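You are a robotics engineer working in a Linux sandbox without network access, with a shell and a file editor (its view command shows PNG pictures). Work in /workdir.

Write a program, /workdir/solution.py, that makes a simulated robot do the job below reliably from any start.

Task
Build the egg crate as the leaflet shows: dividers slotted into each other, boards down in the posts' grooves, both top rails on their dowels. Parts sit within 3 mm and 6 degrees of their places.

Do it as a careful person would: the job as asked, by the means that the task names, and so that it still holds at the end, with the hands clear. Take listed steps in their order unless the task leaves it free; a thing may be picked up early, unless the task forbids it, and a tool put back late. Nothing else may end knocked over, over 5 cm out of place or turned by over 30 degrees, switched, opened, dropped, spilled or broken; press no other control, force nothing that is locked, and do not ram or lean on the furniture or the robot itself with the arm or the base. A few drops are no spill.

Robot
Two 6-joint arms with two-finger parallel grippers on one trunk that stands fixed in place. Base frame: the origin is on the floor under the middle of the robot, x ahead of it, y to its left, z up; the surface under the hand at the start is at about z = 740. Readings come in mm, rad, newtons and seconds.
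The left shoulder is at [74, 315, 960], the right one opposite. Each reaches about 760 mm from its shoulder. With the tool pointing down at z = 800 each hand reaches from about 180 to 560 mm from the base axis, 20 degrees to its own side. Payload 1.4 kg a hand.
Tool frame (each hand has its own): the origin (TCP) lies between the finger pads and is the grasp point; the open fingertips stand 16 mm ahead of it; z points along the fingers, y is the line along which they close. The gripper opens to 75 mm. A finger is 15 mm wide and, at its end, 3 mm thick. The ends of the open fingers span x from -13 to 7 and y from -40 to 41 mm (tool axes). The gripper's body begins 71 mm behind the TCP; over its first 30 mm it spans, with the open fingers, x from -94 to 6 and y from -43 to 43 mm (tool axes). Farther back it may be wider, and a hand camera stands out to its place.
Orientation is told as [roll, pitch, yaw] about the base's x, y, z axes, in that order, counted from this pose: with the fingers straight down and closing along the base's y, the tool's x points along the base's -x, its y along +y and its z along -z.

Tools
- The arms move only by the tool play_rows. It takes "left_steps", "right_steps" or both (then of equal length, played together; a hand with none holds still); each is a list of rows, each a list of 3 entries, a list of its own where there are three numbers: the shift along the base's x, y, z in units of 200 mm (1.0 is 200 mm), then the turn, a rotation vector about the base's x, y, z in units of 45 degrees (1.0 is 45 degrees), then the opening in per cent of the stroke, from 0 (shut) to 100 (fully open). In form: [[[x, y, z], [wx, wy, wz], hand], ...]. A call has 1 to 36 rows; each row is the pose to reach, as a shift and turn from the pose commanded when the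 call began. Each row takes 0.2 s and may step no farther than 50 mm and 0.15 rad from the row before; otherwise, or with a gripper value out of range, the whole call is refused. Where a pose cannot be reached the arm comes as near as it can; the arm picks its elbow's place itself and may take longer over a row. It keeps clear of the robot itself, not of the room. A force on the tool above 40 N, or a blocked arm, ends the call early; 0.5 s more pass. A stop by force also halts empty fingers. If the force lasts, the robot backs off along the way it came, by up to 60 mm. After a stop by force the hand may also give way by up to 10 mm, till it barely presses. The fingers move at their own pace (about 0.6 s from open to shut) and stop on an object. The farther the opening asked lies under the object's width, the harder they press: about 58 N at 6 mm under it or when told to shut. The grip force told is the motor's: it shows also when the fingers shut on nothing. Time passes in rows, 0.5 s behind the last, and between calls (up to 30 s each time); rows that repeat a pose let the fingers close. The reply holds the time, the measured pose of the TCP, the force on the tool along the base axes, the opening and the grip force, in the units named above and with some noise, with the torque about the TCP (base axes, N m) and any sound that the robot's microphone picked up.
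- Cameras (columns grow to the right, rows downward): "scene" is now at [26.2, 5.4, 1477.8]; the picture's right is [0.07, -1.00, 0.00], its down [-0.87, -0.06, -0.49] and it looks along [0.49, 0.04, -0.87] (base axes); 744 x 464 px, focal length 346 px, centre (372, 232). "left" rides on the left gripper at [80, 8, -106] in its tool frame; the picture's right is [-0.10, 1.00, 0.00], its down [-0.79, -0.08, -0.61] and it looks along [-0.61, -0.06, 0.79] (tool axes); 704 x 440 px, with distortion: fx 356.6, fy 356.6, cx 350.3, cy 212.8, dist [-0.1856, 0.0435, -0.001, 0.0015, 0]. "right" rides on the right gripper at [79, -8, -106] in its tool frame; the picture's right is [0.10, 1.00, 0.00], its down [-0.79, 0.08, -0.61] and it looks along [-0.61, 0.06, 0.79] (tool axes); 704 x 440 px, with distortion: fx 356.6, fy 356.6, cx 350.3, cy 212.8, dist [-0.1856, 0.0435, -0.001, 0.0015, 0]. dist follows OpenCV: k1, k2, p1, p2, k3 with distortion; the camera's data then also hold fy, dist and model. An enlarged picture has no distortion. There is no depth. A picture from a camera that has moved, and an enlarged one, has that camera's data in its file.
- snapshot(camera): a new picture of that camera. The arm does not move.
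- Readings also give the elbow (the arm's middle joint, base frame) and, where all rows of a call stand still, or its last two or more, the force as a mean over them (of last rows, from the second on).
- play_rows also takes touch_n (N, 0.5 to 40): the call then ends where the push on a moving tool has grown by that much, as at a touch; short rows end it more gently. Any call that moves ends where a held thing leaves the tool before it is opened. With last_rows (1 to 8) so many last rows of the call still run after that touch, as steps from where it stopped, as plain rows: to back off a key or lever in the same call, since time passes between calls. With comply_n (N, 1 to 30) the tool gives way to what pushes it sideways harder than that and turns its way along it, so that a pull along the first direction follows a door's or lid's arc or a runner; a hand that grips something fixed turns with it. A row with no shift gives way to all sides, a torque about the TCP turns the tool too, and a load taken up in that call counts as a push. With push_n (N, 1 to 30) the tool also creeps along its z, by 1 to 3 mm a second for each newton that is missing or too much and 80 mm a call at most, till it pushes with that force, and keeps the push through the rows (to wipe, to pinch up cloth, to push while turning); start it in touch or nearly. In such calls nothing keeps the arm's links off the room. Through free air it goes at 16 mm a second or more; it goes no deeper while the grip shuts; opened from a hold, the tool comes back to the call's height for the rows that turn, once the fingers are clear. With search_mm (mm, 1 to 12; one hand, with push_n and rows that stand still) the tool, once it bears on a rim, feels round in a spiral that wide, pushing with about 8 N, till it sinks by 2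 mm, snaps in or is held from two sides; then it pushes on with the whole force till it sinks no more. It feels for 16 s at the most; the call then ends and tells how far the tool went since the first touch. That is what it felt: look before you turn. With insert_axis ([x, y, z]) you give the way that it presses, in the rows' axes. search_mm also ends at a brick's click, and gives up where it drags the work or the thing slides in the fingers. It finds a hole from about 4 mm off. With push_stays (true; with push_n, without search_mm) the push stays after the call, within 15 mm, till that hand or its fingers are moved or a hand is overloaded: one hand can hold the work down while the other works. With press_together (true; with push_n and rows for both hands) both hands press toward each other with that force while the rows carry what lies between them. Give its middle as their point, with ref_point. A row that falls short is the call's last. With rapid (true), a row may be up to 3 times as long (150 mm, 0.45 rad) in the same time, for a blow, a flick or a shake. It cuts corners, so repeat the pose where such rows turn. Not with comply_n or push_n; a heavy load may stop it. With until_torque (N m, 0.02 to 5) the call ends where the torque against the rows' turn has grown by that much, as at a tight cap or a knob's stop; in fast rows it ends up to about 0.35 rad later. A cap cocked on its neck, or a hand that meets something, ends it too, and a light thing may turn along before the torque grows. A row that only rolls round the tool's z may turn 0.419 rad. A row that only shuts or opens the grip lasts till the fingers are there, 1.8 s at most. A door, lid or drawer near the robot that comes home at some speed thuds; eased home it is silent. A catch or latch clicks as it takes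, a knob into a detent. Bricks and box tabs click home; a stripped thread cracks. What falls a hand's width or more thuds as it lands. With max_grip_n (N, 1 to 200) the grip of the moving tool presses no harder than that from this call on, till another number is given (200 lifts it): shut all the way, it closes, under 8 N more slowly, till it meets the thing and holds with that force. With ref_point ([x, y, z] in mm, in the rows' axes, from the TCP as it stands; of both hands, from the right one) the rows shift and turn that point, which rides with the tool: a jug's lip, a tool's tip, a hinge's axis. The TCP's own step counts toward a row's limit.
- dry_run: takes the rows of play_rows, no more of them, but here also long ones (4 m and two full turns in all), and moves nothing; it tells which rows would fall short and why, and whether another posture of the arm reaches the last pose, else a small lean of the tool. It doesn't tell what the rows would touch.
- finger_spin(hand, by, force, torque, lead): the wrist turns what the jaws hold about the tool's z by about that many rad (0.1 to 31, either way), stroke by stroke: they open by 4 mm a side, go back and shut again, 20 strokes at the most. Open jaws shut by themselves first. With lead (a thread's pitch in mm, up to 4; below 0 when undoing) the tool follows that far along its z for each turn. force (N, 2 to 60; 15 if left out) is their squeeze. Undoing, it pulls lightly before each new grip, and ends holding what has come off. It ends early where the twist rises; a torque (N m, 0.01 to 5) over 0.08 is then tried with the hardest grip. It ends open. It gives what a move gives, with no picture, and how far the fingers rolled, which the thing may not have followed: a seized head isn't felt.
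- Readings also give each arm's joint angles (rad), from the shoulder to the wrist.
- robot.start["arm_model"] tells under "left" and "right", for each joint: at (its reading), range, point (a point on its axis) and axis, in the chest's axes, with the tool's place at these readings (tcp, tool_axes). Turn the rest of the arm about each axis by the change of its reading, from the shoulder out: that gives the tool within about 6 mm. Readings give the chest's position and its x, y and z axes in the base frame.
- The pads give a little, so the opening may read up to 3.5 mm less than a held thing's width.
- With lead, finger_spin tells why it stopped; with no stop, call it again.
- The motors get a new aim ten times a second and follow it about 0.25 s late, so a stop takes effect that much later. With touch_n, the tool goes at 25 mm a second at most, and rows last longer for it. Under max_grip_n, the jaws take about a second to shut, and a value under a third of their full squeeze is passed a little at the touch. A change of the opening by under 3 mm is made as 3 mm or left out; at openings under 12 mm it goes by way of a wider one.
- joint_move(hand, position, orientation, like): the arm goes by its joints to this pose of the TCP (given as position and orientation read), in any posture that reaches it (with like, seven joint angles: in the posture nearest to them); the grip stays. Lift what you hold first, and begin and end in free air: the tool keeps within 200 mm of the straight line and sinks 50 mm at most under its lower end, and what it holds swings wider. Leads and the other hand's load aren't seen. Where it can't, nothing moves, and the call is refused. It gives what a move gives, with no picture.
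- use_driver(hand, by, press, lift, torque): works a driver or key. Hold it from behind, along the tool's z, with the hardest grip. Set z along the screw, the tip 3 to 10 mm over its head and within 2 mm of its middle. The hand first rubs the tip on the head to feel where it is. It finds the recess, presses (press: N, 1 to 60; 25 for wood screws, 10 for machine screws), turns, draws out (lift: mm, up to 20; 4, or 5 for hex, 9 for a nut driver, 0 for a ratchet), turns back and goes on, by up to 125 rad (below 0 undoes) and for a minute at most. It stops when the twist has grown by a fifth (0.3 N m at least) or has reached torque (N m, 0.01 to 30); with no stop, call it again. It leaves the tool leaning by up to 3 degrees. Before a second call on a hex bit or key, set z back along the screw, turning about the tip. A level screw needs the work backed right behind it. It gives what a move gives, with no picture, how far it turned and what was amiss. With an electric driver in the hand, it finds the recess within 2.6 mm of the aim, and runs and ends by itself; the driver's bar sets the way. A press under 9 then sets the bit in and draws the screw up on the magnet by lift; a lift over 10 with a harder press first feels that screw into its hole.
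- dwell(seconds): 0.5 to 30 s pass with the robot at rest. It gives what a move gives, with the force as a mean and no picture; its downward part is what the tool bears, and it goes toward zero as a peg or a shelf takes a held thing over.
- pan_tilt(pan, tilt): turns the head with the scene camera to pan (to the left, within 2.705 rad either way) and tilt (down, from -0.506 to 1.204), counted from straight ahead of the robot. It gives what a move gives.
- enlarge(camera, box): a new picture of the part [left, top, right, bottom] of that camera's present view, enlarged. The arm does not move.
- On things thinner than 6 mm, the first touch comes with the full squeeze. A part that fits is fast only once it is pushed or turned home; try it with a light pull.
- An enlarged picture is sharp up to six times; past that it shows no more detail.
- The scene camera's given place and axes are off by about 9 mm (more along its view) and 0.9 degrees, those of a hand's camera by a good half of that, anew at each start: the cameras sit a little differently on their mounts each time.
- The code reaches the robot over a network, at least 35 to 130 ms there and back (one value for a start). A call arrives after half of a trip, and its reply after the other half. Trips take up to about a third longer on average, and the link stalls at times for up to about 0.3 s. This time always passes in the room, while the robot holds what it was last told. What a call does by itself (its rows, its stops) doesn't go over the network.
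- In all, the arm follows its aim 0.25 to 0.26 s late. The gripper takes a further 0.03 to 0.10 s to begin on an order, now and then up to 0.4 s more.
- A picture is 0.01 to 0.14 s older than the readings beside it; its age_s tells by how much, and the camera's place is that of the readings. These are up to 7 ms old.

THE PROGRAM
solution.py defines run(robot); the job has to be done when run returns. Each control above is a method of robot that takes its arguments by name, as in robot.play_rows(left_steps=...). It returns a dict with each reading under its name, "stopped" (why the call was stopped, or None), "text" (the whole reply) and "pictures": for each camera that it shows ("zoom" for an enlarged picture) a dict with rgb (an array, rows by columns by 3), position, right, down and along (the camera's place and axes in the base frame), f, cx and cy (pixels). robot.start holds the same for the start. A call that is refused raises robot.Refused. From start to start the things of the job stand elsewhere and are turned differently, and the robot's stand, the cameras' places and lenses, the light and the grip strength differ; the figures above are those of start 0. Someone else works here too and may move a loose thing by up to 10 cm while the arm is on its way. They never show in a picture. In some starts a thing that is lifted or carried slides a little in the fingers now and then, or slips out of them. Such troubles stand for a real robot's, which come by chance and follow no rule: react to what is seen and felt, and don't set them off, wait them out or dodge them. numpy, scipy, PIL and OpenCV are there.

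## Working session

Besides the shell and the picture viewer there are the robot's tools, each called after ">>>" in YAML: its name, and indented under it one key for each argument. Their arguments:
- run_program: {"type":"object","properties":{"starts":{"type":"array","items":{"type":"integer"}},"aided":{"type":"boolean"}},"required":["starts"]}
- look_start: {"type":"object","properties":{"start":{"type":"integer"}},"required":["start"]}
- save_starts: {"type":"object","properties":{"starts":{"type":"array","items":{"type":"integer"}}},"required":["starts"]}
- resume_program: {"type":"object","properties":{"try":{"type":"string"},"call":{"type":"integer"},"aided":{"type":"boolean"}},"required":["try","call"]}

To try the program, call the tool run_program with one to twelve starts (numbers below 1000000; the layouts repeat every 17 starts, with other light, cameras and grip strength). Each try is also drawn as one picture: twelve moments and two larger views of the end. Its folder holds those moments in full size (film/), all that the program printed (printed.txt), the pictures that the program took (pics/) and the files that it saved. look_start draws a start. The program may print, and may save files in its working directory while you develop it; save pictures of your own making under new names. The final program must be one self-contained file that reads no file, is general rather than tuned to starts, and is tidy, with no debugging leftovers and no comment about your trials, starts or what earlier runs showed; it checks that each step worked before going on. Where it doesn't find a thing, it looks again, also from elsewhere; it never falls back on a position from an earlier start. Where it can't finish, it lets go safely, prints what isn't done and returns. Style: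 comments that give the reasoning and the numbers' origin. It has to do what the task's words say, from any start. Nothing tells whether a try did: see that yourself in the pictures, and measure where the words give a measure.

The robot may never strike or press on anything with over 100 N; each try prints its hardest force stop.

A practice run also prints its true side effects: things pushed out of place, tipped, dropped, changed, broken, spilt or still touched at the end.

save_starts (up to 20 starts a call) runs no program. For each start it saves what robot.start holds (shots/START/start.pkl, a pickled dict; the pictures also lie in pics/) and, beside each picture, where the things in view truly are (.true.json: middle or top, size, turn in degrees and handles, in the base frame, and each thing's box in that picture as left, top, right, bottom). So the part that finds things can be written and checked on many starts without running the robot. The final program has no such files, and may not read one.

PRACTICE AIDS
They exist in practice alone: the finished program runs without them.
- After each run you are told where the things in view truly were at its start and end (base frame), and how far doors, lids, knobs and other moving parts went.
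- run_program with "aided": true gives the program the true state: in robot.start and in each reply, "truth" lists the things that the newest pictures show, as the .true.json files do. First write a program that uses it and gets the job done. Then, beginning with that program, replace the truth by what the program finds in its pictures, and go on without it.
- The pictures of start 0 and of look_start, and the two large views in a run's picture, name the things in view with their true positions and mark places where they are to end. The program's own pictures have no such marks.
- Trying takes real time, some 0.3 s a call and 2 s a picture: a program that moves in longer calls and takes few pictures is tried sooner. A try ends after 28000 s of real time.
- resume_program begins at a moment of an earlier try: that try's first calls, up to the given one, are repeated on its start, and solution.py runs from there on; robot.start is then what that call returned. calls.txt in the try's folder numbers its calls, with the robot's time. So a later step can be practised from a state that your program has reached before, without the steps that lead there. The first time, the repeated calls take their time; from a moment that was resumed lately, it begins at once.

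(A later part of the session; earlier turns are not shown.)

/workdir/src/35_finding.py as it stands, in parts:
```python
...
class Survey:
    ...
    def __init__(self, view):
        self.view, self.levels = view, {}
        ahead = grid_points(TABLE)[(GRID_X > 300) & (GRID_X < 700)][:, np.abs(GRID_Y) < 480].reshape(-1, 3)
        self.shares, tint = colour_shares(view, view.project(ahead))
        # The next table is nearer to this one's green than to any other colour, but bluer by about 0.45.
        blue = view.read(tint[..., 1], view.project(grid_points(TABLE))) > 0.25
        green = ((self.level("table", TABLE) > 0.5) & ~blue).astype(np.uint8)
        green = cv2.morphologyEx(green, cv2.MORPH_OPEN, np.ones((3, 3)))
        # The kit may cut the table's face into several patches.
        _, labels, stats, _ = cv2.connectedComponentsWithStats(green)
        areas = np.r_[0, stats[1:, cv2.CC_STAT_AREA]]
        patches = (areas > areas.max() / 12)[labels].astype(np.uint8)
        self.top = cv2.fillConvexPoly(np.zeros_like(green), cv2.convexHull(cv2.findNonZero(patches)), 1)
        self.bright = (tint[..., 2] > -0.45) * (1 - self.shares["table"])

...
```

View /workdir/dev/a.png

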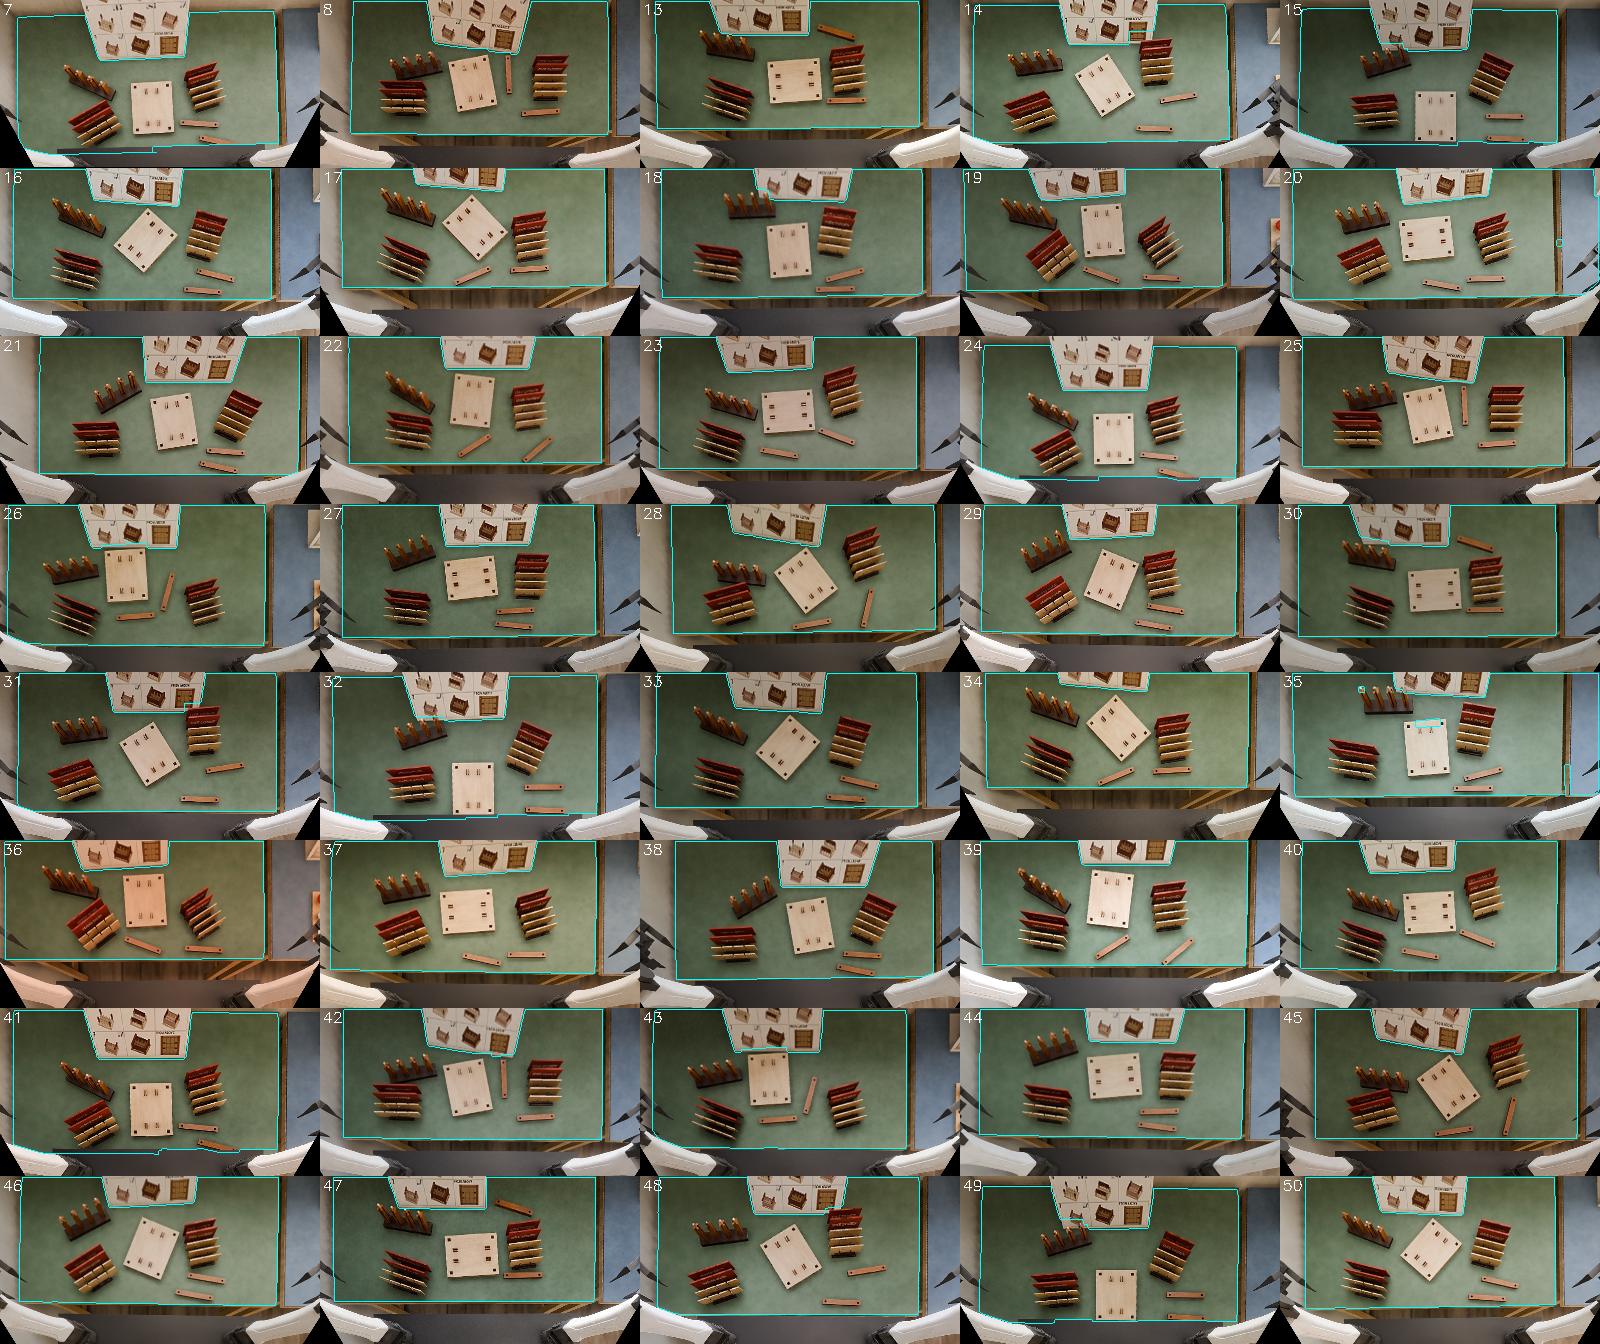

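```bash
cd /workdir; sed -i 's/view.project(grid_points(TABLE))) > 0.25/view.project(grid_points(TABLE))) > 0.18/; s/but bluer by about 0.45\./but bluer by 0.3 to 0.45./' src/35_finding.py; cat src/45_arm.py; for d in 022_start23 024_start45; do grep -E "locate#|found " runs/$d/log.txt | head -4;  grep -B3 "lose top" runs/$d/log.txt | head -0; done
```

```text
# ----------------------------------------------------------------------------
# Driving a soft arm with friction, whose readings are off by degrees
# ----------------------------------------------------------------------------
ROW = 0.2
# Measured on the arms: how far a joint trails its command in steady motion; the shortest pulse that
# moves it at all, forth and back, with what each N m of load adds to that; the share of the rest
# of a pulse that it then follows, and how much that scatters.
TRAIL = np.array([0.42, 1.5, 0.9, 1.35, 1.15, 0.7]) * DEG
BREAKAWAY = np.array([[0.7, 0.28, 0.85, 1.34, 1.26, 0.91], [0.7, 0.1, 1.4, 1.46, 1.26, 0.91]]) * DEG
LOAD_FRICTION, LOAD_HELP = np.array([[0, 0.19, 0, 0.14, 0, 0], [0, 0.05, 0, 0.22, 0, 0]]) * DEG
FOLLOWS = np.array([0.85, 1.0, 0.77, 0.78, 0.74, 0.73])
SCATTER = np.array([0.07, 0.11, 0.16, 0.16, 0.13, 0.1]) * DEG
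STIFFNESS = np.array([80, 80, 80, 10, 10, 10]) * 1000.0  # N mm per rad, from the give under known loads
PLAY = np.array([0.05, 0, 0, 0, 0.035, 0.05]) * DEG  # gravity takes up the play of the three pitch joints
# The readings' errors are estimated from pictures as the work goes on: joint offsets, sag per N m,
# the place of the shoulder and that of the fingers on the flange. This is their covariance at first.
FIRST_DOUBT = np.diag(np.r_[np.full(6, 1.8 * DEG), np.array([0.01, 0.1, 0.15, 0.4, 0.3, 0.3]) * DEG,
                            spread((12, 12, 7), 0.5), spread(2, 0.6)] ** 2)
SUBSETS = (np.arange(1, 64)[:, None] >> np.arange(6)) & 1 > 0


class Halt(Exception):
    """Something that the step in hand cannot go on from."""


def gravity_torques(frames):
    """The weight's torque on each joint in N m, with rough masses: it only scales the fitted sag."""
    at = [T[..., :3, 3] for T in frames]
    hand = at[6] - 40 * frames[6][..., :3, 0] - 85 * frames[6][..., :3, 2]
    loads = [(1, (at[1] + at[2]) / 2, 0.0137), (2, (at[2] + at[3]) / 2, 0.0098), (3, (at[3] + at[4]) / 2, 0.0044),
             (4, at[4], 0.0039), (5, hand, 0.0069)]
    return np.stack([sum((np.cross(c - at[j], -EZ * weight) * frames[j][..., :3, AXES[j]]).sum(-1)
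                         for link, c, weight in loads if link >= j) for j in range(6)], -1)


class Arm:
    def __init__(self, robot, name):
        self.robot, self.name = robot, name
        self.side = 1 if name == "left" else -1
        x, y, _ = robot.start["arm_model"][name]["point"][0]
        self.shoulder = pose((x, y, round(robot.start["chest position"][2])))
        self.errors = np.zeros(24)
        self.errors[9] = 0.4 * DEG
        self.doubt = FIRST_DOUBT.copy()
        self.stickiness = np.zeros((2, 6))  # what this arm needs beyond BREAKAWAY
        self.hand, self.held, self.grip = Frame(np.eye(4)), None, 100.0
        self.q = self.aim = self.partner = None
        self.slack, self.mishaps = np.zeros(6), []
        self.read(robot.start)
        self.aim, self.in_step = self.q, False
        given = inv(chain(self.shoulder, self.q)[-1]) @ given_pose(robot.start["pictures"][name])
        self.camera = Frame(given, parent=self.hand)

    # -- where the hand truly is
    def bias(self, q, errors):
        return errors[:6] + errors[6:12] * gravity_torques(chain(self.shoulder, q)) + self.slack

    def links(self, q, errors=None):
        """The true poses of the links and the tool at the readings q."""
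        errors = self.errors if errors is None else errors
        frames = chain(nudge(self.shoulder, errors[12:18]), q + self.bias(q, errors))
        return frames[:6] + [nudge(frames[6], errors[18:])]

    def true_angles(self, tools):
        return joints_for(nudge(self.shoulder, self.errors[12:18]), tools @ inv(nudge(np.eye(4), self.errors[18:])))

    def solve(self, tools):
        """The readings at which the tool truly has these poses."""
        q = self.true_angles(tools)
        return q - self.bias(q - self.errors[:6], self.errors)

    def error_slopes(self):
        here = self.links(self.q)[-1]
        return np.array([twist_between(here, self.links(self.q, self.errors + 1e-4 * e)[-1])
                         for e in np.eye(24)]).T * 1e4

    def hand_doubt(self):
        H = self.error_slopes()
        return H @ self.doubt @ H.T

    def learn(self, covariance):
        """Takes over the hand's pose as fitted to pictures, and its covariance (a Kalman step)."""
        H = self.error_slopes()
        prior = H @ self.doubt @ H.T
        gain = self.doubt @ H.T @ np.linalg.inv(prior)
        keep = np.eye(24) - gain @ H
        self.doubt = keep @ self.doubt @ keep.T + gain @ covariance @ gain.T
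        for _ in range(2):
            self.errors = self.errors + gain @ twist_between(self.links(self.q)[-1], self.hand.local)
        self.hand.local = self.links(self.q)[-1]

    def read(self, reply):
        R = Rotation.from_euler("xyz", reply[self.name + "_orientation"]).as_matrix() @ DOWN
        before, self.q = self.q, joints_for(self.shoulder, pose(reply[self.name + "_position"], R))
        self.width = reply[self.name + "_gripper_width"]
        if before is not None:
            moved = self.q - before
            self.slack = np.clip(self.slack - moved, -PLAY, PLAY)
            # What the model leaves out, about 0.1 degrees a joint, changes as the arm moves; the play at once.
            self.doubt[:6, :6] += np.diag((0.1 * DEG) ** 2 * min(1, 0.001 + np.abs(moved).max() / 0.2)
                                          + (0.03 * DEG) ** 2 * (np.abs(moved) > 0.1 * DEG))
        self.hand.local = self.links(self.q)[-1]

    def has_lost(self):
        """The thinnest part reads 3 mm between the pads."""
        return self.held is not None and self.width < 1.2

    # -- commands
    def play(self, aims, **options):
        """Commands one row for each set of joint angles. Tells whether all rows ran."""
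        limit = np.array([47, 0.14]) * (3 if options.get("rapid") else 1)  # a little under what a row may step
        rows = []
        for aim in np.clip(aims, LOW - [0, 0, 6 * DEG, 0, 0, 0], HIGH):
            last = rows[-1] if rows else self.aim
            for parts in range(1, 100):
                between = np.linspace(last, aim, parts + 1)
                tools = chain(self.shoulder, between)[-1]
                steps = np.array([twist_between(A, B) for A, B in zip(tools, tools[1:])])
                if (np.linalg.norm(steps.reshape(-1, 2, 3), axis=2) < limit).all():
                    break
            rows += list(between[1:])
        for i in range(0, len(rows), 36):
            origin, *tools = chain(self.shoulder, np.array([self.aim] + rows[i:i + 36]))[-1]
            steps = [[((T[:3, 3] - origin[:3, 3]) / 200).tolist(),
                      (rotvec(T[:3, :3] @ origin[:3, :3].T) / (45 * DEG)).tolist(), self.grip] for T in tools]
            reply = self.robot.play_rows(**{self.name + "_steps": steps}, **options)
            self.read(reply)
            self.partner.read(reply)
            self.aim = rows[i:i + 36][-1]
            stopped = reply["stopped"] or ("it would meet the robot" if "robot's body" in reply["text"] else "")
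            if stopped:
                print(f"The {self.name} arm stopped: {stopped}")
                self.aim, self.in_step = self.q, False
            if "left the tool" in stopped or self.has_lost() or self.partner.has_lost():
                raise Halt("a part has slipped out of the fingers")
            if stopped:
                return False
        return True

    def synchronise(self):
        """Rows count from the commanded pose, which no reading tells; a joint move sets it anew."""
        T = chain(self.shoulder, self.q)[-1]
        try:
            reply = self.robot.joint_move(hand=self.name, position=T[:3, 3].tolist(),
                                          orientation=Rotation.from_matrix(T[:3, :3] @ DOWN).as_euler("xyz").tolist())
        except self.robot.Refused:
            return
        self.aim, self.in_step = self.q, True
        self.read(reply)

    def open_to(self, opening):
        self.grip = float(np.clip(100 * opening / STROKE, 0, 100))
        return self.play([self.q] * 3)

    def follow(self, path, speed=200.0, push=np.zeros(6)):
        """Runs through joint angles at about speed mm/s, each command ahead by what friction holds back."""
        path = np.vstack([self.q, path])
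        tools = chain(self.shoulder, path)[-1]
        legs = np.maximum(np.linalg.norm(np.diff(tools[:, :3, 3], axis=0), axis=1),
                          np.abs(np.diff(path, axis=0)).max(1) * 330)
        way = np.r_[0, np.cumsum(legs + 1e-6)]
        count = int(way[-1] / (speed * ROW)) + 3
        pace = np.minimum(np.minimum(np.arange(count), np.arange(count)[::-1]) + 0.7, 2.5)
        marks = np.r_[0, np.cumsum(pace)] / pace.sum() * way[-1]
        q = np.stack([np.interp(marks, way, joint) for joint in path.T], 1)
        # A joint that has next to no way to go is better left sticking.
        left = np.array([q[min(i + 3, count)] - q[max(i - 3, 0)] for i in range(1, count + 1)])
        lead = TRAIL * np.sign(np.diff(q, axis=0)) * (np.abs(left) > 0.15 * DEG)
        return self.play(np.vstack([q[1:] + lead, q[-1] + lead[-1], q[-1]]) + push)

    def line(self, start, goal, count=8):
        """Joint angles along the straight way between two true tool poses."""
        turn = rotvec(goal[:3, :3] @ start[:3, :3].T)
        return self.solve(np.array([pose(start[:3, 3] + s * (goal[:3, 3] - start[:3, 3]), rot(s * turn) @ start[:3, :3])
                                    for s in np.arange(1, count + 1) / count]))

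    def glide(self, goal, speed=60.0, **options):
        return self.follow(self.line(self.hand.world, goal), speed, **options)

    def pressing(self, force, point):
        """The lead of the joints' commands that makes a point of the hand exert a force."""
        return force @ point_slopes(self.links(self.q), point)[0] / STIFFNESS

    def pulse(self, change):
        """Moves joints by little: a short command past their friction, then back to where they should be."""
        way = (change < 0).astype(int), np.arange(6)
        load = gravity_torques(chain(self.shoulder, self.q))
        breakaway = (BREAKAWAY + self.stickiness)[way] + LOAD_FRICTION * np.abs(load) - LOAD_HELP * load * np.sign(change)
        size = breakaway + np.abs(change) / FOLLOWS
        before = self.q
        done = self.play([before + np.sign(change) * size] * 2 + [before + change], rapid=True)
        short = (np.abs(change) - (self.q - before) * np.sign(change)) * (change != 0)
        stuck = (change != 0) & (np.abs(self.q - before) < 0.08 * DEG)
        self.stickiness[way] += np.clip(0.35 * short / FOLLOWS, -0.2 * DEG, 0.2 * DEG) + 0.05 * DEG * stuck
        self.stickiness = np.clip(self.stickiness, -0.6 * DEG, 0.8 * DEG)
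        return done

    def settle(self, goal, measure, pulses=12):
        """Pulses the tool towards goal till measure @ (its twist from there) is within 1 in every row."""
        caution, last, best = 1.0, np.inf, np.inf
        for attempt in range(pulses + 1):
            miss = measure @ twist_between(goal, self.hand.world)
            worst = np.abs(miss).max()
            best = min(best, worst)
            # A miss that has grown and stays is a sign of contact, which more pulses only make worse.
            if worst < 1 or attempt == pulses or min(worst, last) > best + 3 and attempt:
                return worst
            caution, last = caution * 0.4 if 0.8 < worst / last < 1.25 else 1.0, worst
            frames = self.links(self.q)
            axes = np.array([T[:3, axis] for T, axis in zip(frames, AXES)]).T
            slopes = measure @ np.vstack([goal[:3, :3].T @ point_slopes(frames, frames[6][:3, 3])[0],
                                          goal[:3, :3].T @ axes])
            # Every joint that moves adds its own scatter, so as few are moved as will do, more if it stalls.
            options = []
            for used in SUBSETS:
                A = slopes[:, used]
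                reach = (A * A).sum(0)
                change = np.zeros(6)
                change[used] = -np.linalg.solve(A.T @ A + np.diag(0.04 * reach + 1.0), A.T @ miss)
                scatter = (reach * (SCATTER[used] ** 2 + (0.2 * change[used]) ** 2)).sum()
                options.append((((miss + slopes @ change) ** 2).sum() + caution * scatter, change))
            if not self.pulse(min(options, key=lambda option: option[0])[1]):
                return np.inf
1496 1678.5   locate#1 3s top rail score 1.75 [466.9 585.8 755.5] up [0.2 -10.0 0.3]
1500 1688.9   locate#2 6s top rail score 3.15 [468.6 589.6 751.3] up [0.0 10.0 -0.3]
1500 1688.9  found top rail [468.8 590.1 752.0] up [0.0 -10.0 0.0] on None
1324 1371.4   locate#1 2s top rail score 1.68 [532.7 -560.5 756.6] up [-0.0 10.0 -0.3]
1328 1379.1   locate#2 4s top rail score 1.27 [515.8 -556.4 788.3] up [4.6 -8.8 -1.1]
1329 1386.4   locate#3 5s top rail score 2.54 [534.9 -562.2 752.8] up [-0.1 -10.0 0.2]
1333 1395.7   locate#4 7s top rail score 2.35 [514.6 -553.6 789.3] up [-4.6 -8.8 1.0]
```

```bash
cd /workdir; awk 'length>120 {print FILENAME":"FNR": "$0}' src/*; sed -n 20,177p src/10_geometry.py
```

```text
src/37_fallen.py:32:     """Points on the faces of a part's main box, about its middle, with their normals and shares of the broadest face."""
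src/37_fallen.py:35:         ticks = [((np.arange(n) + 0.5) / n - 0.5) * extent for extent in kind.size for n in [min(int(extent / 14) + 1, 8)]]
src/37_fallen.py:43:     """What a view shows beyond the known things: a part's colour where another should be, and edges of nothing known."""
src/37_fallen.py:48:         depth, owner, spots = (a.reshape(*pixels.shape[:2], -1).squeeze() for a in first_hits(view, pixels, known + screens))
src/37_fallen.py:51:         shares = {name: share[::2, ::2] for name, share in colour_shares(view, pixels[table if table.any() else clear])[0].items()}
src/37_fallen.py:74:             return uv, u, v, (np.abs(uv - np.stack([u, v], -1)).max(-1) < 1) & (local[..., 2] < self.depth[v // 2, u // 2] + 8)
src/37_fallen.py:116:         scores = np.concatenate([sum(c.score(some, blur) for c in clues) for some in np.array_split(poses, len(poses) // 4000 + 1)])
src/37_fallen.py:127:     for blur, seeds in ((8, 300), (8, 300), (6, 200), (5, 120), (4, 80), (3, 50), (2, 30), (1.5, 20), (1, 12), (0.7, 8)):
src/40_kinematics.py:83: FINGER = np.array([(TIP, -7, 2.0), (-11, -28, 6.0), (-40, -52, 17), (-52, -68, 21.5), (-65, -92, 23.3), (-73, -94, 23.3)])
src/45_arm.py:188:         breakaway = (BREAKAWAY + self.stickiness)[way] + LOAD_FRICTION * np.abs(load) - LOAD_HELP * load * np.sign(change)
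src/50_bench.py:94:         means = {frame: local if getattr(frame, "place", None) is None else frame.place for frame, local in before.items()}
src/60_plan.py:329:             options.append((HANDOVER_COST + total[k, g] + gap_cost((gap - 20) / 2), Move(taker, part, grasps[g], poses[k])))
src/60_plan.py:471:         """The lack of room, and the joint angles, on the way straight up to a level; under the trunk it first steps out."""
src/70_job.py:372:             if np.linalg.norm(off[:3]) < 2.5 and np.linalg.norm(off[3:]) < 4.5 * DEG and self.heights(part, goal).max() < 3:
    return v / np.maximum(np.linalg.norm(v, axis=-1, keepdims=True), 1e-12)


def rot(vector):
    return cv2.Rodrigues(np.asarray(vector, float))[0]


def rotvec(R):
    return Rotation.from_matrix(R).as_rotvec()


def pose(p=(0, 0, 0), R=None):
    T = np.eye(4)
    T[:3, 3] = p
    if R is not None:
        T[:3, :3] = R
    return T


def flat(x, y, z, yaw=0.0):
    return pose((x, y, z), rot((0, 0, yaw)))


def yaw_of(T):
    return np.arctan2(T[1, 0], T[0, 0])


def wrap(angle, period=2 * np.pi):
    return (angle + period / 2) % period - period / 2


def inv(T):
    return pose(-T[:3, :3].T @ T[:3, 3], T[:3, :3].T)


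def apply(T, points):
    return np.asarray(points, float) @ T[:3, :3].T + T[:3, 3]


def shifted(T, by):
    """Poses of any array shape, shifted in their parent's axes."""
    return T + pose(by, np.zeros((3, 3))) * [[1], [1], [1], [0]]


def nudge(T, twist):
    """T moved by (shift, turn), both in its own axes."""
    return T @ pose(twist[:3], rot(twist[3:]))


def twist_between(A, B):
    """The nudge that takes A to B."""
    D = inv(A) @ B
    return np.r_[D[:3, 3], rotvec(D[:3, :3])]


def spread(shift, turn_deg):
    """Six figures of a pose, from mm along and degrees about its three axes."""
    return np.r_[np.ones(3) * shift, np.ones(3) * np.asarray(turn_deg) * DEG]


def carrying(T):
    """The matrix that takes a nudge in the axes of a pose to its parent's."""
    R = T[:3, :3]
    return np.block([[R, np.cross(T[:3, 3], R.T).T], [np.zeros((3, 3)), R]])


def doubt(shift, turn_deg, about=np.eye(4)):
    """The covariance of a pose, from its standard deviations in a frame that rides on it."""
    return carrying(about) @ np.diag(spread(shift, turn_deg) ** 2) @ carrying(about).T


def sliding(shift, turn_deg, lie=np.eye(4)):
    """The covariance of a thing that can only slide and turn on the table, where it lies like this pose."""
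    return doubt((shift, shift, 0.01), (0.001, 0.001, turn_deg), pose(R=lie[:3, :3].T))


# ----------------------------------------------------------------------------
# Shapes: edges for the cameras, boxes for hiding and for collisions
# ----------------------------------------------------------------------------
class Shape:
    """Each edge is (start, end, normal of one face, normal of the other, round)."""

    def __init__(self):
        self.edges, self.boxes = [], np.zeros((0, 2, 3))
        self._samples = None

    def solid(self, lo, hi):
        self.boxes = np.concatenate([self.boxes, [[np.minimum(lo, hi), np.maximum(lo, hi)]]])
        return self

    def prism(self, outline, axis, lo, hi, hole=False, smooth=False, rims=(0, 1), sides=True):
        """An outline (in the two other axes, in their order) drawn out along an axis."""
        pts = np.insert(np.asarray(outline, float), axis, 0, axis=1)
        up, nxt = np.eye(3)[axis], np.roll(pts, -1, axis=0)
        sense = np.sign(np.cross(pts, nxt).sum(0) @ up) * (-1 if hole else 1)
        normals = unit(np.cross(nxt - pts, up)) * sense
        for a, b, n, before in zip(pts, nxt, normals, np.roll(normals, 1, axis=0)):
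            for end in rims:
                lift = up * (lo, hi)[end]
                self.edges.append((a + lift, b + lift, n, up * (2 * end - 1), False))
            if sides:
                self.edges.append((a + up * lo, a + up * hi, n, before, smooth))
        return self

    def block(self, lo, hi, **options):
        outline = [(lo[0], lo[1]), (hi[0], lo[1]), (hi[0], hi[1]), (lo[0], hi[1])]
        return self.prism(outline, 2, lo[2], hi[2], **options).solid(lo, hi)

    @property
    def samples(self):
        """Points about 1.5 mm apart: place, direction, two normals, round, rank on the edge."""
        if self._samples is None:
            rows = []
            for a, b, n1, n2, smooth in self.edges:
                length = np.linalg.norm(b - a)
                count = max(1, int(length / 1.5))
                for i in range(count):
                    place = a + (b - a) * (i + 0.5) / count
                    rows.append(np.r_[place, (b - a) / length, n1, n2, smooth, i - count // 2])
            self._samples = np.array(rows).reshape(-1, 14)
        return self._samples


def circle(x, y, radius, corners=16):
    angle = np.arange(corners) * 2 * np.pi / corners
    return np.c_[x + radius * np.cos(angle), y + radius * np.sin(angle)]


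def square(x, y, half):
    return np.array([(-1, -1), (1, -1), (1, 1), (-1, 1)]) * half + (x, y)


def box_points(lo, hi, step):
    """Points about step apart on the edges of a box."""
    ticks = [np.linspace(a, b, int((b - a) / step) + 2) for a, b in zip(lo, hi)]
    points = np.stack(np.meshgrid(*ticks), -1).reshape(-1, 3)
    return points[((points == lo) | (points == hi)).sum(1) >= 2]


class Frame:
    """A pose, in the room or on a parent frame, and the shape that rides on it."""

    def __init__(self, local, shape=None, parent=None, name=""):
        self.local, self.shape, self.parent, self.name = local, shape, parent, name

    @property
    def world(self):
        return self.local if self.parent is None else self.parent.world @ self.local

    def rides_on(self, other):
        return self is other or (self.parent is not None and self.parent.rides_on(other))

    def attach(self, parent):
        world = self.world
        self.parent = parent
        self.local = world if parent is None else inv(parent.world) @ world
```

```bash
cd /workdir; sed -n 1,9p src/30_vision.py; sed -n 42,292p src/30_vision.py; cat src/40_kinematics.py
```

```text
# ----------------------------------------------------------------------------
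# Vision: the edges of the known shapes are fitted to the edges in the pictures
# ----------------------------------------------------------------------------
def given_pose(picture):
    axes = np.c_[picture["right"], picture["down"], picture["along"]]
    return pose(picture["position"], Rotation.from_matrix(axes).as_matrix())


class View:
            x, y = (x * gain + 2 * p1 * x * y + p2 * (r2 + 2 * x * x),
                    y * gain + p1 * (r2 + 2 * y * y) + 2 * p2 * x * y)
        return np.stack([x, y], -1) * self.f + self.centre

    def project(self, points):
        return self.pixels(apply(inv(self.camera.world), points))

    def rays(self, pixels):
        """Directions, in the camera's axes, of pixels."""
        K = np.array([[self.f[0], 0, self.centre[0]], [0, self.f[1], self.centre[1]], [0, 0, 1]])
        xy = cv2.undistortPointsIter(np.asarray(pixels, float).reshape(-1, 1, 2), K, self.dist, None, None,
                                     (cv2.TERM_CRITERIA_COUNT, 30, 0))[:, 0]
        return np.c_[xy, np.ones(len(xy))]

    def on_level(self, pixels, z):
        """Where the rays of pixels meet the level z."""
        T = self.camera.world
        rays = self.rays(pixels) @ T[:3, :3].T
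        return T[:3, 3] + rays * ((z - T[2, 3]) / rays[:, 2:])

    def inside(self, uv, margin=4):
        u, v = np.moveaxis(np.clip(uv.round(), 0, self.size - 1).astype(int), -1, 0)
        return ((uv > margin) & (uv < self.size - 1 - margin)).all(-1) & (self.blind[v, u] == 0)

    def faces(self, points):
        """Whether the box round some points reaches into the picture."""
        local = apply(inv(self.camera.world), points)
        uv = self.pixels(local[local[:, 2] > 20])
        return len(uv) > 0 and (uv.max(0) > 0).all() and (uv.min(0) < self.size).all()

    def read(self, image, uv):
        """The image at pixels of any array shape, interpolated."""
        points = uv.reshape(-1, 2).astype(np.float32)
        padded = np.resize(points, (len(points) // 1024 + 1, 1024, 2))  # remap takes 32767 a side at most
        out = cv2.remap(image, padded, None, cv2.INTER_LINEAR, borderMode=cv2.BORDER_REPLICATE)
        return out.reshape(-1, *image.shape[2:])[:len(points)].reshape(*uv.shape[:-1], *image.shape[2:])


def hidden(eye, points, bodies, inset=0.25):
    """Which points lie behind a box of a body. The inset keeps a box from hiding its own edges."""
    out = np.zeros(len(points), bool)
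    for body in bodies:
        back = inv(body.world)
        start = apply(back, eye).astype(np.float32)
        rays = (apply(back, points) - start).astype(np.float32)
        scale = (1 / np.where(np.abs(rays) < 1e-6, 1e-6, rays)).T
        boxes = body.shape.boxes + np.array([[inset], [-inset]])

        def crosses(box, columns):
            t = (box - start).astype(np.float32)[:, :, None] * columns
            enter, leave = np.minimum(*t).max(0), np.maximum(*t).min(0)
            return (enter < leave) & (enter < 1) & (leave > 0)

        near = np.flatnonzero(crosses(np.array([boxes[:, 0].min(0), boxes[:, 1].max(0)]), scale) & ~out)
        if len(near):
            for box in boxes:
                out[near] |= crosses(box, scale[:, near])
    return out


class Marks:
    """The points on the bodies' edges that a view should show, about pitch pixels apart."""

    def __init__(self, view, bodies, screens, pitch=6.0):
        self.view, self.bodies = view, bodies
        eye = view.camera.world[:3, 3]
        owner, rows = [np.zeros(0, int)], [np.zeros((0, 14))]
        for i, body in enumerate(bodies):
            s = body.shape.samples
            sight = apply(inv(body.world), eye) - s[:, :3]
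            span = np.linalg.norm(sight, axis=1)
            faces1, faces2 = ((sight * s[:, k:k + 3]).sum(1) > 0 for k in (6, 9))
            ok = np.where(s[:, 12] > 0, faces1 != faces2, faces1 | faces2)
            across = np.linalg.norm(np.cross(sight, s[:, 3:6]), axis=1) / span
            every = pitch * span / (1.5 * view.f[0] * np.maximum(across, 0.05))
            ok &= s[:, 13] % 2 ** np.clip(np.log2(every).round(), 0, 6) == 0
            rows.append(s[ok])
            owner.append(np.full(ok.sum(), i))
        rows, self.owner = np.concatenate(rows), np.concatenate(owner)
        self.place, self.along = rows[:, :3], rows[:, 3:6]
        self.update()
        self.keep(view.inside(self.uv) & (self.local[:, 2] > 20))
        self.keep(~hidden(eye, self.points, screens))

    def keep(self, which):
        for name in ("owner", "place", "along", "points", "local", "uv", "normal"):
            setattr(self, name, getattr(self, name)[which])

    def update(self):
        poses = np.reshape([b.world for b in self.bodies], (-1, 4, 4))[self.owner]
        self.points = np.einsum("nij,nj->ni", poses[:, :3, :3], self.place) + poses[:, :3, 3]
        back = inv(self.view.camera.world)
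        self.local = apply(back, self.points)
        self.uv = self.view.pixels(self.local)
        ahead = self.local + 0.1 * np.einsum("nij,nj->ni", poses[:, :3, :3], self.along) @ back[:3, :3].T
        self.normal = unit(self.view.pixels(ahead) - self.uv)[:, ::-1] * (1, -1)

    def slopes(self, frames):
        """Pixels across its edge that each mark moves for a nudge of each frame."""
        push = np.stack([((self.view.pixels(self.local + 0.01 * e) - self.uv) * self.normal).sum(1)
                         for e in np.eye(3)], 1) * 100
        out = np.zeros((len(push), len(frames), 6))
        for i, frame in enumerate(frames):
            sign = self.moved_by(frame)
            some = np.flatnonzero(sign)
            to_frame = inv(frame.world) @ self.view.camera.world
            turned = push[some] @ to_frame[:3, :3].T * sign[some, None]
            out[some, i] = np.c_[turned, np.cross(apply(to_frame, self.local[some]), turned)]
        return out.reshape(len(push), -1)

    def moved_by(self, frame):
        """1 where the frame carries the mark, -1 where it carries the camera, 0 for both or neither."""
        return np.array([b.rides_on(frame) for b in self.bodies], int)[self.owner] - self.view.camera.rides_on(frame)

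    def profiles(self, reach):
        """Edge strength along each mark's normal, at whole pixels from -reach to reach."""
        steps = np.arange(-reach - 1, reach + 2.0)
        tangent = self.normal[:, ::-1] * (1, -1)
        line = self.uv[:, None] + steps[:, None] * self.normal[:, None]
        lines = [self.view.read(self.view.tone, line + k * tangent[:, None]) for k in (-2, 0, 2)]
        colour = sum(lines) / 3
        across = np.linalg.norm(colour[:, 2:] - colour[:, :-2], axis=2) / 2
        along = np.linalg.norm(lines[2] - lines[0], axis=2)[:, 1:-1] / 4
        # An edge that runs another way than the model's is not the one looked for.
        return np.maximum(across - 1.5 * np.maximum(along - 1, 0), 0) * self.view.inside(line[:, 1:-1], 1)

    def search(self, reach):
        """Finds the edges within reach: their offsets and how sure each is (0 to 1)."""
        strength = self.profiles(reach + 2)
        left, middle, right = strength[:, 1:-3], strength[:, 2:-2], strength[:, 3:-1]
        peak = (middle > left) & (middle >= right) & (middle > FAINT)
        # A sharp step stands out against its flanks, a soft shadow does not.
        crisp = middle - 0.5 * np.minimum(strength[:, :-4], strength[:, 4:])
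        # Sharpening draws a faint echo beside each strong edge.
        peak &= middle > 0.25 * cv2.dilate(strength, np.ones((1, 9)))[:, 2:-2]
        self.offsets = np.arange(-reach, reach + 1) + 0.5 * (right - left) / np.maximum(2 * middle - left - right, 1e-6)
        self.sure = peak * np.clip(crisp / CLEAR, 0, 1)
        self.origin, self.searched = self.uv.copy(), self.normal.copy()

    def residuals(self, width):
        """Offset to the likeliest edge of each mark, and its weight."""
        moved = ((self.uv - self.origin) * self.searched).sum(1)
        offsets = self.offsets - moved[:, None]
        weight = self.sure / (1 + (offsets / width) ** 2) ** 2
        best = weight.argmax(1)[:, None]
        return np.take_along_axis(offsets, best, 1)[:, 0], np.take_along_axis(weight, best, 1)[:, 0]


FAINT, CLEAR = 2.0, 7.0  # edge strengths, tone per pixel: just above the grain, and beyond doubt


def fit(views, bodies, screens, free, widths=(4, 2, 1), means=None):
    """Nudges the free frames ({frame: covariance}) till the bodies' edges lie on the pictures'.

    Each frame is drawn towards its mean, or where it starts. Returns the marks of each view and
    each frame's new covariance."""
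    means = {frame: (means or {}).get(frame, frame.local) for frame in free}
    stiffness = block_diag(*[np.linalg.inv(C + 1e-12 * np.eye(6)) for C in free.values()])
    for width in widths:
        marks = [Marks(view, bodies, screens) for view in views]
        marks = [m for m in marks if len(m.uv)]
        for m in marks:
            m.search(int(3 * width + 1))
        for _ in range(4):
            H = stiffness.copy()
            b = stiffness @ np.concatenate([twist_between(f.local, means[f]) for f in free])
            for m in marks:
                offset, weight = m.residuals(width)
                # Neighbouring marks err alike, so each counts as good to a whole width only.
                J = m.slopes(list(free)) * np.sqrt(weight)[:, None] / width
                H += J.T @ J
                b += J.T @ (offset * np.sqrt(weight) / width)
            for frame, step in zip(free, np.linalg.solve(H, b).reshape(-1, 6)):
                frame.local = nudge(frame.local, step)
            for m in marks:
                m.update()
    C = np.linalg.inv(H)
    return marks, {frame: C[6 * i:6 * i + 6, 6 * i:6 * i + 6] for i, frame in enumerate(free)}


def support(marks, frame=None):
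    """How many marks there are (of those that a frame moves), and the share of them that lie on an edge."""
    hits = [np.zeros(0)]
    for m in marks:
        hits.append((m.residuals(1.0)[1] > 0.15)[slice(None) if frame is None else m.moved_by(frame) != 0])
    hits = np.concatenate(hits)
    return len(hits), hits.mean() if len(hits) else 0.0


def merit(marks, frame):
    """The number of a frame's marks that lie on an edge, less a share of those that don't."""
    count, share = support(marks, frame)
    return count * (share - 0.4)


def edge_distances(view, blind):
    """For each of 8 directions, the distance of every pixel to an edge, outside a mask, that runs that way."""
    gx, gy = (cv2.Sobel(view.tone, cv2.CV_32F, *order) / 8 for order in ((1, 0), (0, 1)))
    xx, yy, xy = (gx * gx).sum(2), (gy * gy).sum(2), (gx * gy).sum(2)
    angle = 0.5 * np.arctan2(2 * xy, xx - yy)
    strength = np.sqrt(xx + yy) * 10
    dx, dy = ((strength * f(angle)).astype(np.int16) for f in (np.cos, np.sin))
    edges = (cv2.Canny(dx, dy, 7 * CLEAR, 12 * CLEAR, L2gradient=True) > 0) & (blind == 0)
    return np.stack([cv2.distanceTransform(np.uint8(~edges | (np.abs(wrap(angle - k * np.pi / 8, np.pi)) > 0.3)),
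                                           cv2.DIST_L2, 3) for k in range(8)])


def hunt(views, bodies, screens, frame, covariance, rng, tries=1500):
    """Moves a frame that may be many pixels off to where most of its edges meet the pictures' edges.

    Draws poses from the covariance, then ever closer round the best ones."""
    sets = []
    for view in views:
        m = Marks(view, bodies, screens, pitch=10)
        m.keep(m.moved_by(frame) != 0)
        m.keep(rng.permutation(len(m.uv))[:300])
        if len(m.uv):
            way = np.round(np.arctan2(m.normal[:, 1], m.normal[:, 0]) * 8 / np.pi).astype(int) % 8
            sets.append((view, apply(inv(frame.world), m.points), way, inv(view.camera.world) @ frame.world))
    if not sets:
        return
    root = np.linalg.cholesky(covariance + 1e-12 * np.eye(6))

    def shown(view, points, to_camera, draws):
        twists = draws @ root.T
        R, t = Rotation.from_rotvec(twists[:, 3:]).as_matrix(), twists[:, None, :3]
        moved = (points - t) @ R if view.camera.rides_on(frame) else points @ R.transpose(0, 2, 1) + t
        return view.pixels(apply(to_camera, moved).astype(np.float32))

    # How many pixels one standard deviation makes sets the first blur.
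    probe = np.r_[np.zeros((1, 6)), np.eye(6)]
    sway = max(np.sqrt(((uv[1:] - uv[0]) ** 2).sum((0, 2)).mean())
               for uv in (shown(v, p, T, probe) for v, p, _, T in sets))
    if sway < 2:
        return
    draws = np.r_[np.zeros((1, 6)), rng.normal(size=(tries, 6)) * 1.2]
    step = 0.35
    for _ in range(5):
        blur, score = max(1.5, 0.45 * step * sway), 0
        for view, points, way, to_camera in sets:
            uv = shown(view, points, to_camera, draws)
            u, v = np.moveaxis(np.clip(uv.round(), 0, view.size - 1).astype(int), -1, 0)
            near = 1 / (1 + (view.distances[way, v, u] / blur) ** 2)
            score = score + np.where(view.inside(uv, 0), near, 0.25).sum(1)
        score = score / sum(len(s[1]) for s in sets) - 0.004 * (draws ** 2).sum(1)
        best = draws[np.argsort(-score)[:max(4, int(step * 90))]]
        draws = np.r_[best, best[rng.integers(len(best), size=tries // 2)] + step * rng.normal(size=(tries // 2, 6))]
        step *= 0.5
    frame.local = nudge(frame.local, root @ best[0])


# ----------------------------------------------------------------------------
# The arm's geometry. Joints, alike for both arms and all 0 with the upper arm upright and the rest
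# ahead: turn about z, three pitches about y, the wrist's swing about z, the roll about the tool.
# Lengths and ranges are those of robot.start["arm_model"].
# ----------------------------------------------------------------------------
LINKS = np.array([(0, 0, 0), (20, 0, 0), (0, 0, 264), (245, 0, 60), (74, 0, 0), (0, 0, 0)], float)
AXES = [2, 1, 1, 1, 2, 0]
FLANGE = pose((166.3, 0, -44), [(0, 0, 1), (0, 1, 0), (-1, 0, 0)])
# The turn stops where the arm would pass the trunk. The elbow stops 26 degrees short of straight:
# beyond that the robot bends it by itself, by about a degree at each call.
LOW = np.array([-110, -88, -50, -88, -88, -118]) * DEG
HIGH = np.array([110, 118, 84, 88, 88, 118]) * DEG
DOWN = np.diag([-1.0, 1.0, -1.0])  # the tool's axes at orientation [0, 0, 0]


def about(axis, angle):
    """Poses that turn about a coordinate axis, for angles of any array shape."""
    T = np.tile(np.eye(4), (*np.shape(angle), 1, 1))
    i, j = (axis + 1) % 3, (axis + 2) % 3
    T[..., i, i] = T[..., j, j] = np.cos(angle)
    T[..., j, i] = np.sin(angle)
    T[..., i, j] = -np.sin(angle)
    return T


def chain(shoulder, q):
    """The poses of the six links and of the tool."""
    frames, T = [], shoulder
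    for i in range(6):
        T = T @ pose(LINKS[i]) @ about(AXES[i], q[..., i])
        frames.append(T)
    return frames + [T @ FLANGE]


def joints_for(shoulder, tool):
    """The joint angles, elbow up, for tool poses; out of reach the elbow comes out beyond its range."""
    T = inv(shoulder) @ tool @ inv(FLANGE)
    x, y, z = np.moveaxis(T[..., :3, 3], -1, 0)
    turn = np.arctan2(y, x)
    R = about(2, -turn) @ T
    # The pitch is counted from straight down, so that it never has to wrap.
    pitch = QUARTER + np.arctan2(-R[..., 0, 0], -R[..., 2, 0])
    swing = np.arcsin(np.clip(R[..., 1, 0], -1, 1))
    roll = np.arctan2(-R[..., 1, 2], R[..., 1, 1])
    out = np.hypot(x, y) - LINKS[1, 0] - LINKS[4, 0] * np.cos(pitch)
    up = z + LINKS[4, 0] * np.sin(pitch)
    upper, fore = LINKS[2, 2], np.linalg.norm(LINKS[3])
    cosine = (out ** 2 + up ** 2 - upper ** 2 - fore ** 2) / (2 * upper * fore)
    bend = np.arccos(np.clip(cosine, -1, 1)) - np.maximum(cosine - 1, 0)
    lean = np.arctan2(out, up) - np.arctan2(fore * np.sin(bend), upper + fore * np.cos(bend))
    elbow = bend - np.arctan2(LINKS[3, 0], LINKS[3, 2])
    return np.stack([turn, lean, elbow, pitch - lean - elbow, swing, roll], -1)


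def headroom(q):
    """How far the nearest joint is from the end of its range; a stretched elbow needs 1 degree a mm."""
    return np.minimum((q - LOW) * [1, 1, 0.5, 1, 1, 1], HIGH - q).min(-1)


def drawn_in(q):
    """Joint angles with an overstretched elbow bent into its range; the tool keeps its direction."""
    excess = np.maximum(LOW[2] - q[..., 2:3], 0)
    return np.clip(q + excess * [0, -0.5, 1, -0.5, 0, 0], LOW, HIGH)


def point_slopes(frames, points):
    """The velocities of points on the tool for each joint: points by 3 by 6."""
    axes = np.array([T[:3, axis] for T, axis in zip(frames, AXES)])
    origins = np.array([T[:3, 3] for T in frames[:6]])
    return np.cross(axes, np.reshape(points, (-1, 1, 3)) - origins).transpose(0, 2, 1)


def tool_pose(p, heading, tilt):
    """Fingers down and leaning by tilt towards the heading; the camera is on the other side."""
    return pose(p, rot((0, 0, heading)) @ rot((0, -tilt, 0)) @ DOWN)


# ----------------------------------------------------------------------------
# The gripper's outline in the tool's axes, measured in pictures of the hands
# ----------------------------------------------------------------------------
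STROKE, TIP = 75.0, 16.0
# A finger is a plate, straight on the camera's side at x = 7: z, its far edge's x, its thickness.
FINGER = np.array([(TIP, -7, 2.0), (-11, -28, 6.0), (-40, -52, 17), (-52, -68, 21.5), (-65, -92, 23.3), (-73, -94, 23.3)])


@cache
def gripper_balls(opening):
    """Balls (x, y, z, radius) that cover the hand, small and close together at the fingertips."""
    balls = []
    for z in (16, 12, 8, 3, -2, -8, -14, -21, -28, -36, -45, -55):
        far, thick = (np.interp(-z, -FINGER[:, 0], FINGER[:, k]) for k in (1, 2))
        for x in np.linspace(far, 7, 4 if z > 0 else 6):
            balls += [(x, side * (opening / 2 + y), z, 0) for side in (-1, 1) for y in (0, thick)]
    wide = max(opening / 2 + 12, 32)
    balls += [(x, y, -78, 14) for x in (-82, -57, -31, -5) for y in np.linspace(-wide, wide, 4)]
    balls += [(-44, 0, z, 42) for z in (-120, -160, -200)]
    balls += [(x, 0, -120, 10) for x in (15, 35, 55)] + [(85, 0, -112, 22)]
    return np.array(balls)


def arm_balls(frames):
    """Balls that cover the upper arm and the forearm."""
    shoulder, elbow, wrist = (frames[i][..., :3, 3] for i in (1, 2, 3))
    centres = [a + (b - a) * s for a, b in ((shoulder, elbow), (elbow, wrist)) for s in (0.25, 0.5, 0.75, 1)]
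    centres = np.stack(centres, -2)
    return np.concatenate([centres, np.full((*centres.shape[:-1], 1), 55.0)], -1)


def carried(tools, balls):
    """Balls in the tool's axes, brought to tool poses."""
    centres = balls[:, :3] @ np.swapaxes(tools[..., :3, :3], -1, -2) + tools[..., None, :3, 3]
    return np.concatenate([centres, np.broadcast_to(balls[:, 3:], (*centres.shape[:-1], 1))], -1)


def clearance(balls, bodies, table=TABLE, enough=30.0):
    """The smallest gap between each set of balls and the table or the bodies' boxes."""
    row = balls.reshape(-1, 4)
    gap = np.minimum(row[:, 2] - row[:, 3] - table, enough)
    for body in bodies:
        T, boxes = body.world, body.shape.boxes
        lo, hi = boxes[:, 0].min(0), boxes[:, 1].max(0)
        local = (row[:, :3] - T[:3, 3]) @ T[:3, :3]
        near = np.flatnonzero((np.maximum(lo - local, local - hi).max(1) < row[:, 3] + enough))
        for lo, hi in boxes if len(near) else []:
            beyond = np.maximum(lo - local[near], local[near] - hi)
            distance = np.linalg.norm(np.maximum(beyond, 0), axis=1) + np.minimum(beyond.max(1), 0)
            gap[near] = np.minimum(gap[near], distance - row[near, 3])
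    return gap.reshape(balls.shape[:-1]).min(-1)


def finger_corners(opening, side, rows):
    return np.array([(x, side * (opening / 2 + y), z) for z, far, thick in FINGER[rows]
                     for x in (far, 7) for y in (0, thick)])


def fingers_shape(opening):
    """The fingertips' outline as the hand's own camera sees it: the near outer edge and the pad's far edge."""
    shape = Shape()
    for side in (-1, 1):
        outer = [(7, thick, z) for z, _, thick in FINGER[:2]]
        inner = [(7, 0, TIP)] + [(far, 0, z) for z, far, _ in FINGER[:2]]
        for line in (outer, inner):
            line = (np.array(line) + (0, opening / 2 + 0.25, 0)) * (1, side, 1)
            shape.edges += [(a, b, EX, EX, False) for a, b in zip(line, line[1:])]
    return shape


# Boxes that cover the arm in pictures: (link, corner, corner). The first is the gripper's slide.
COVERS = [(link, box_points(np.array(lo, float), np.array(hi, float), 25)) for link, lo, hi in [
    (6, (-96, -46, -95), (7, 46, -63)), (6, (-76, -32, -170), (-12, 32, -90)), (6, (-20, -20, -138), (108, 20, -92)),
    (3, (-40, -42, -45), (112, 42, 95)), (2, (-45, -52, -45), (285, 52, 105)), (1, (-50, -58, -60), (50, 58, 310))]]
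```

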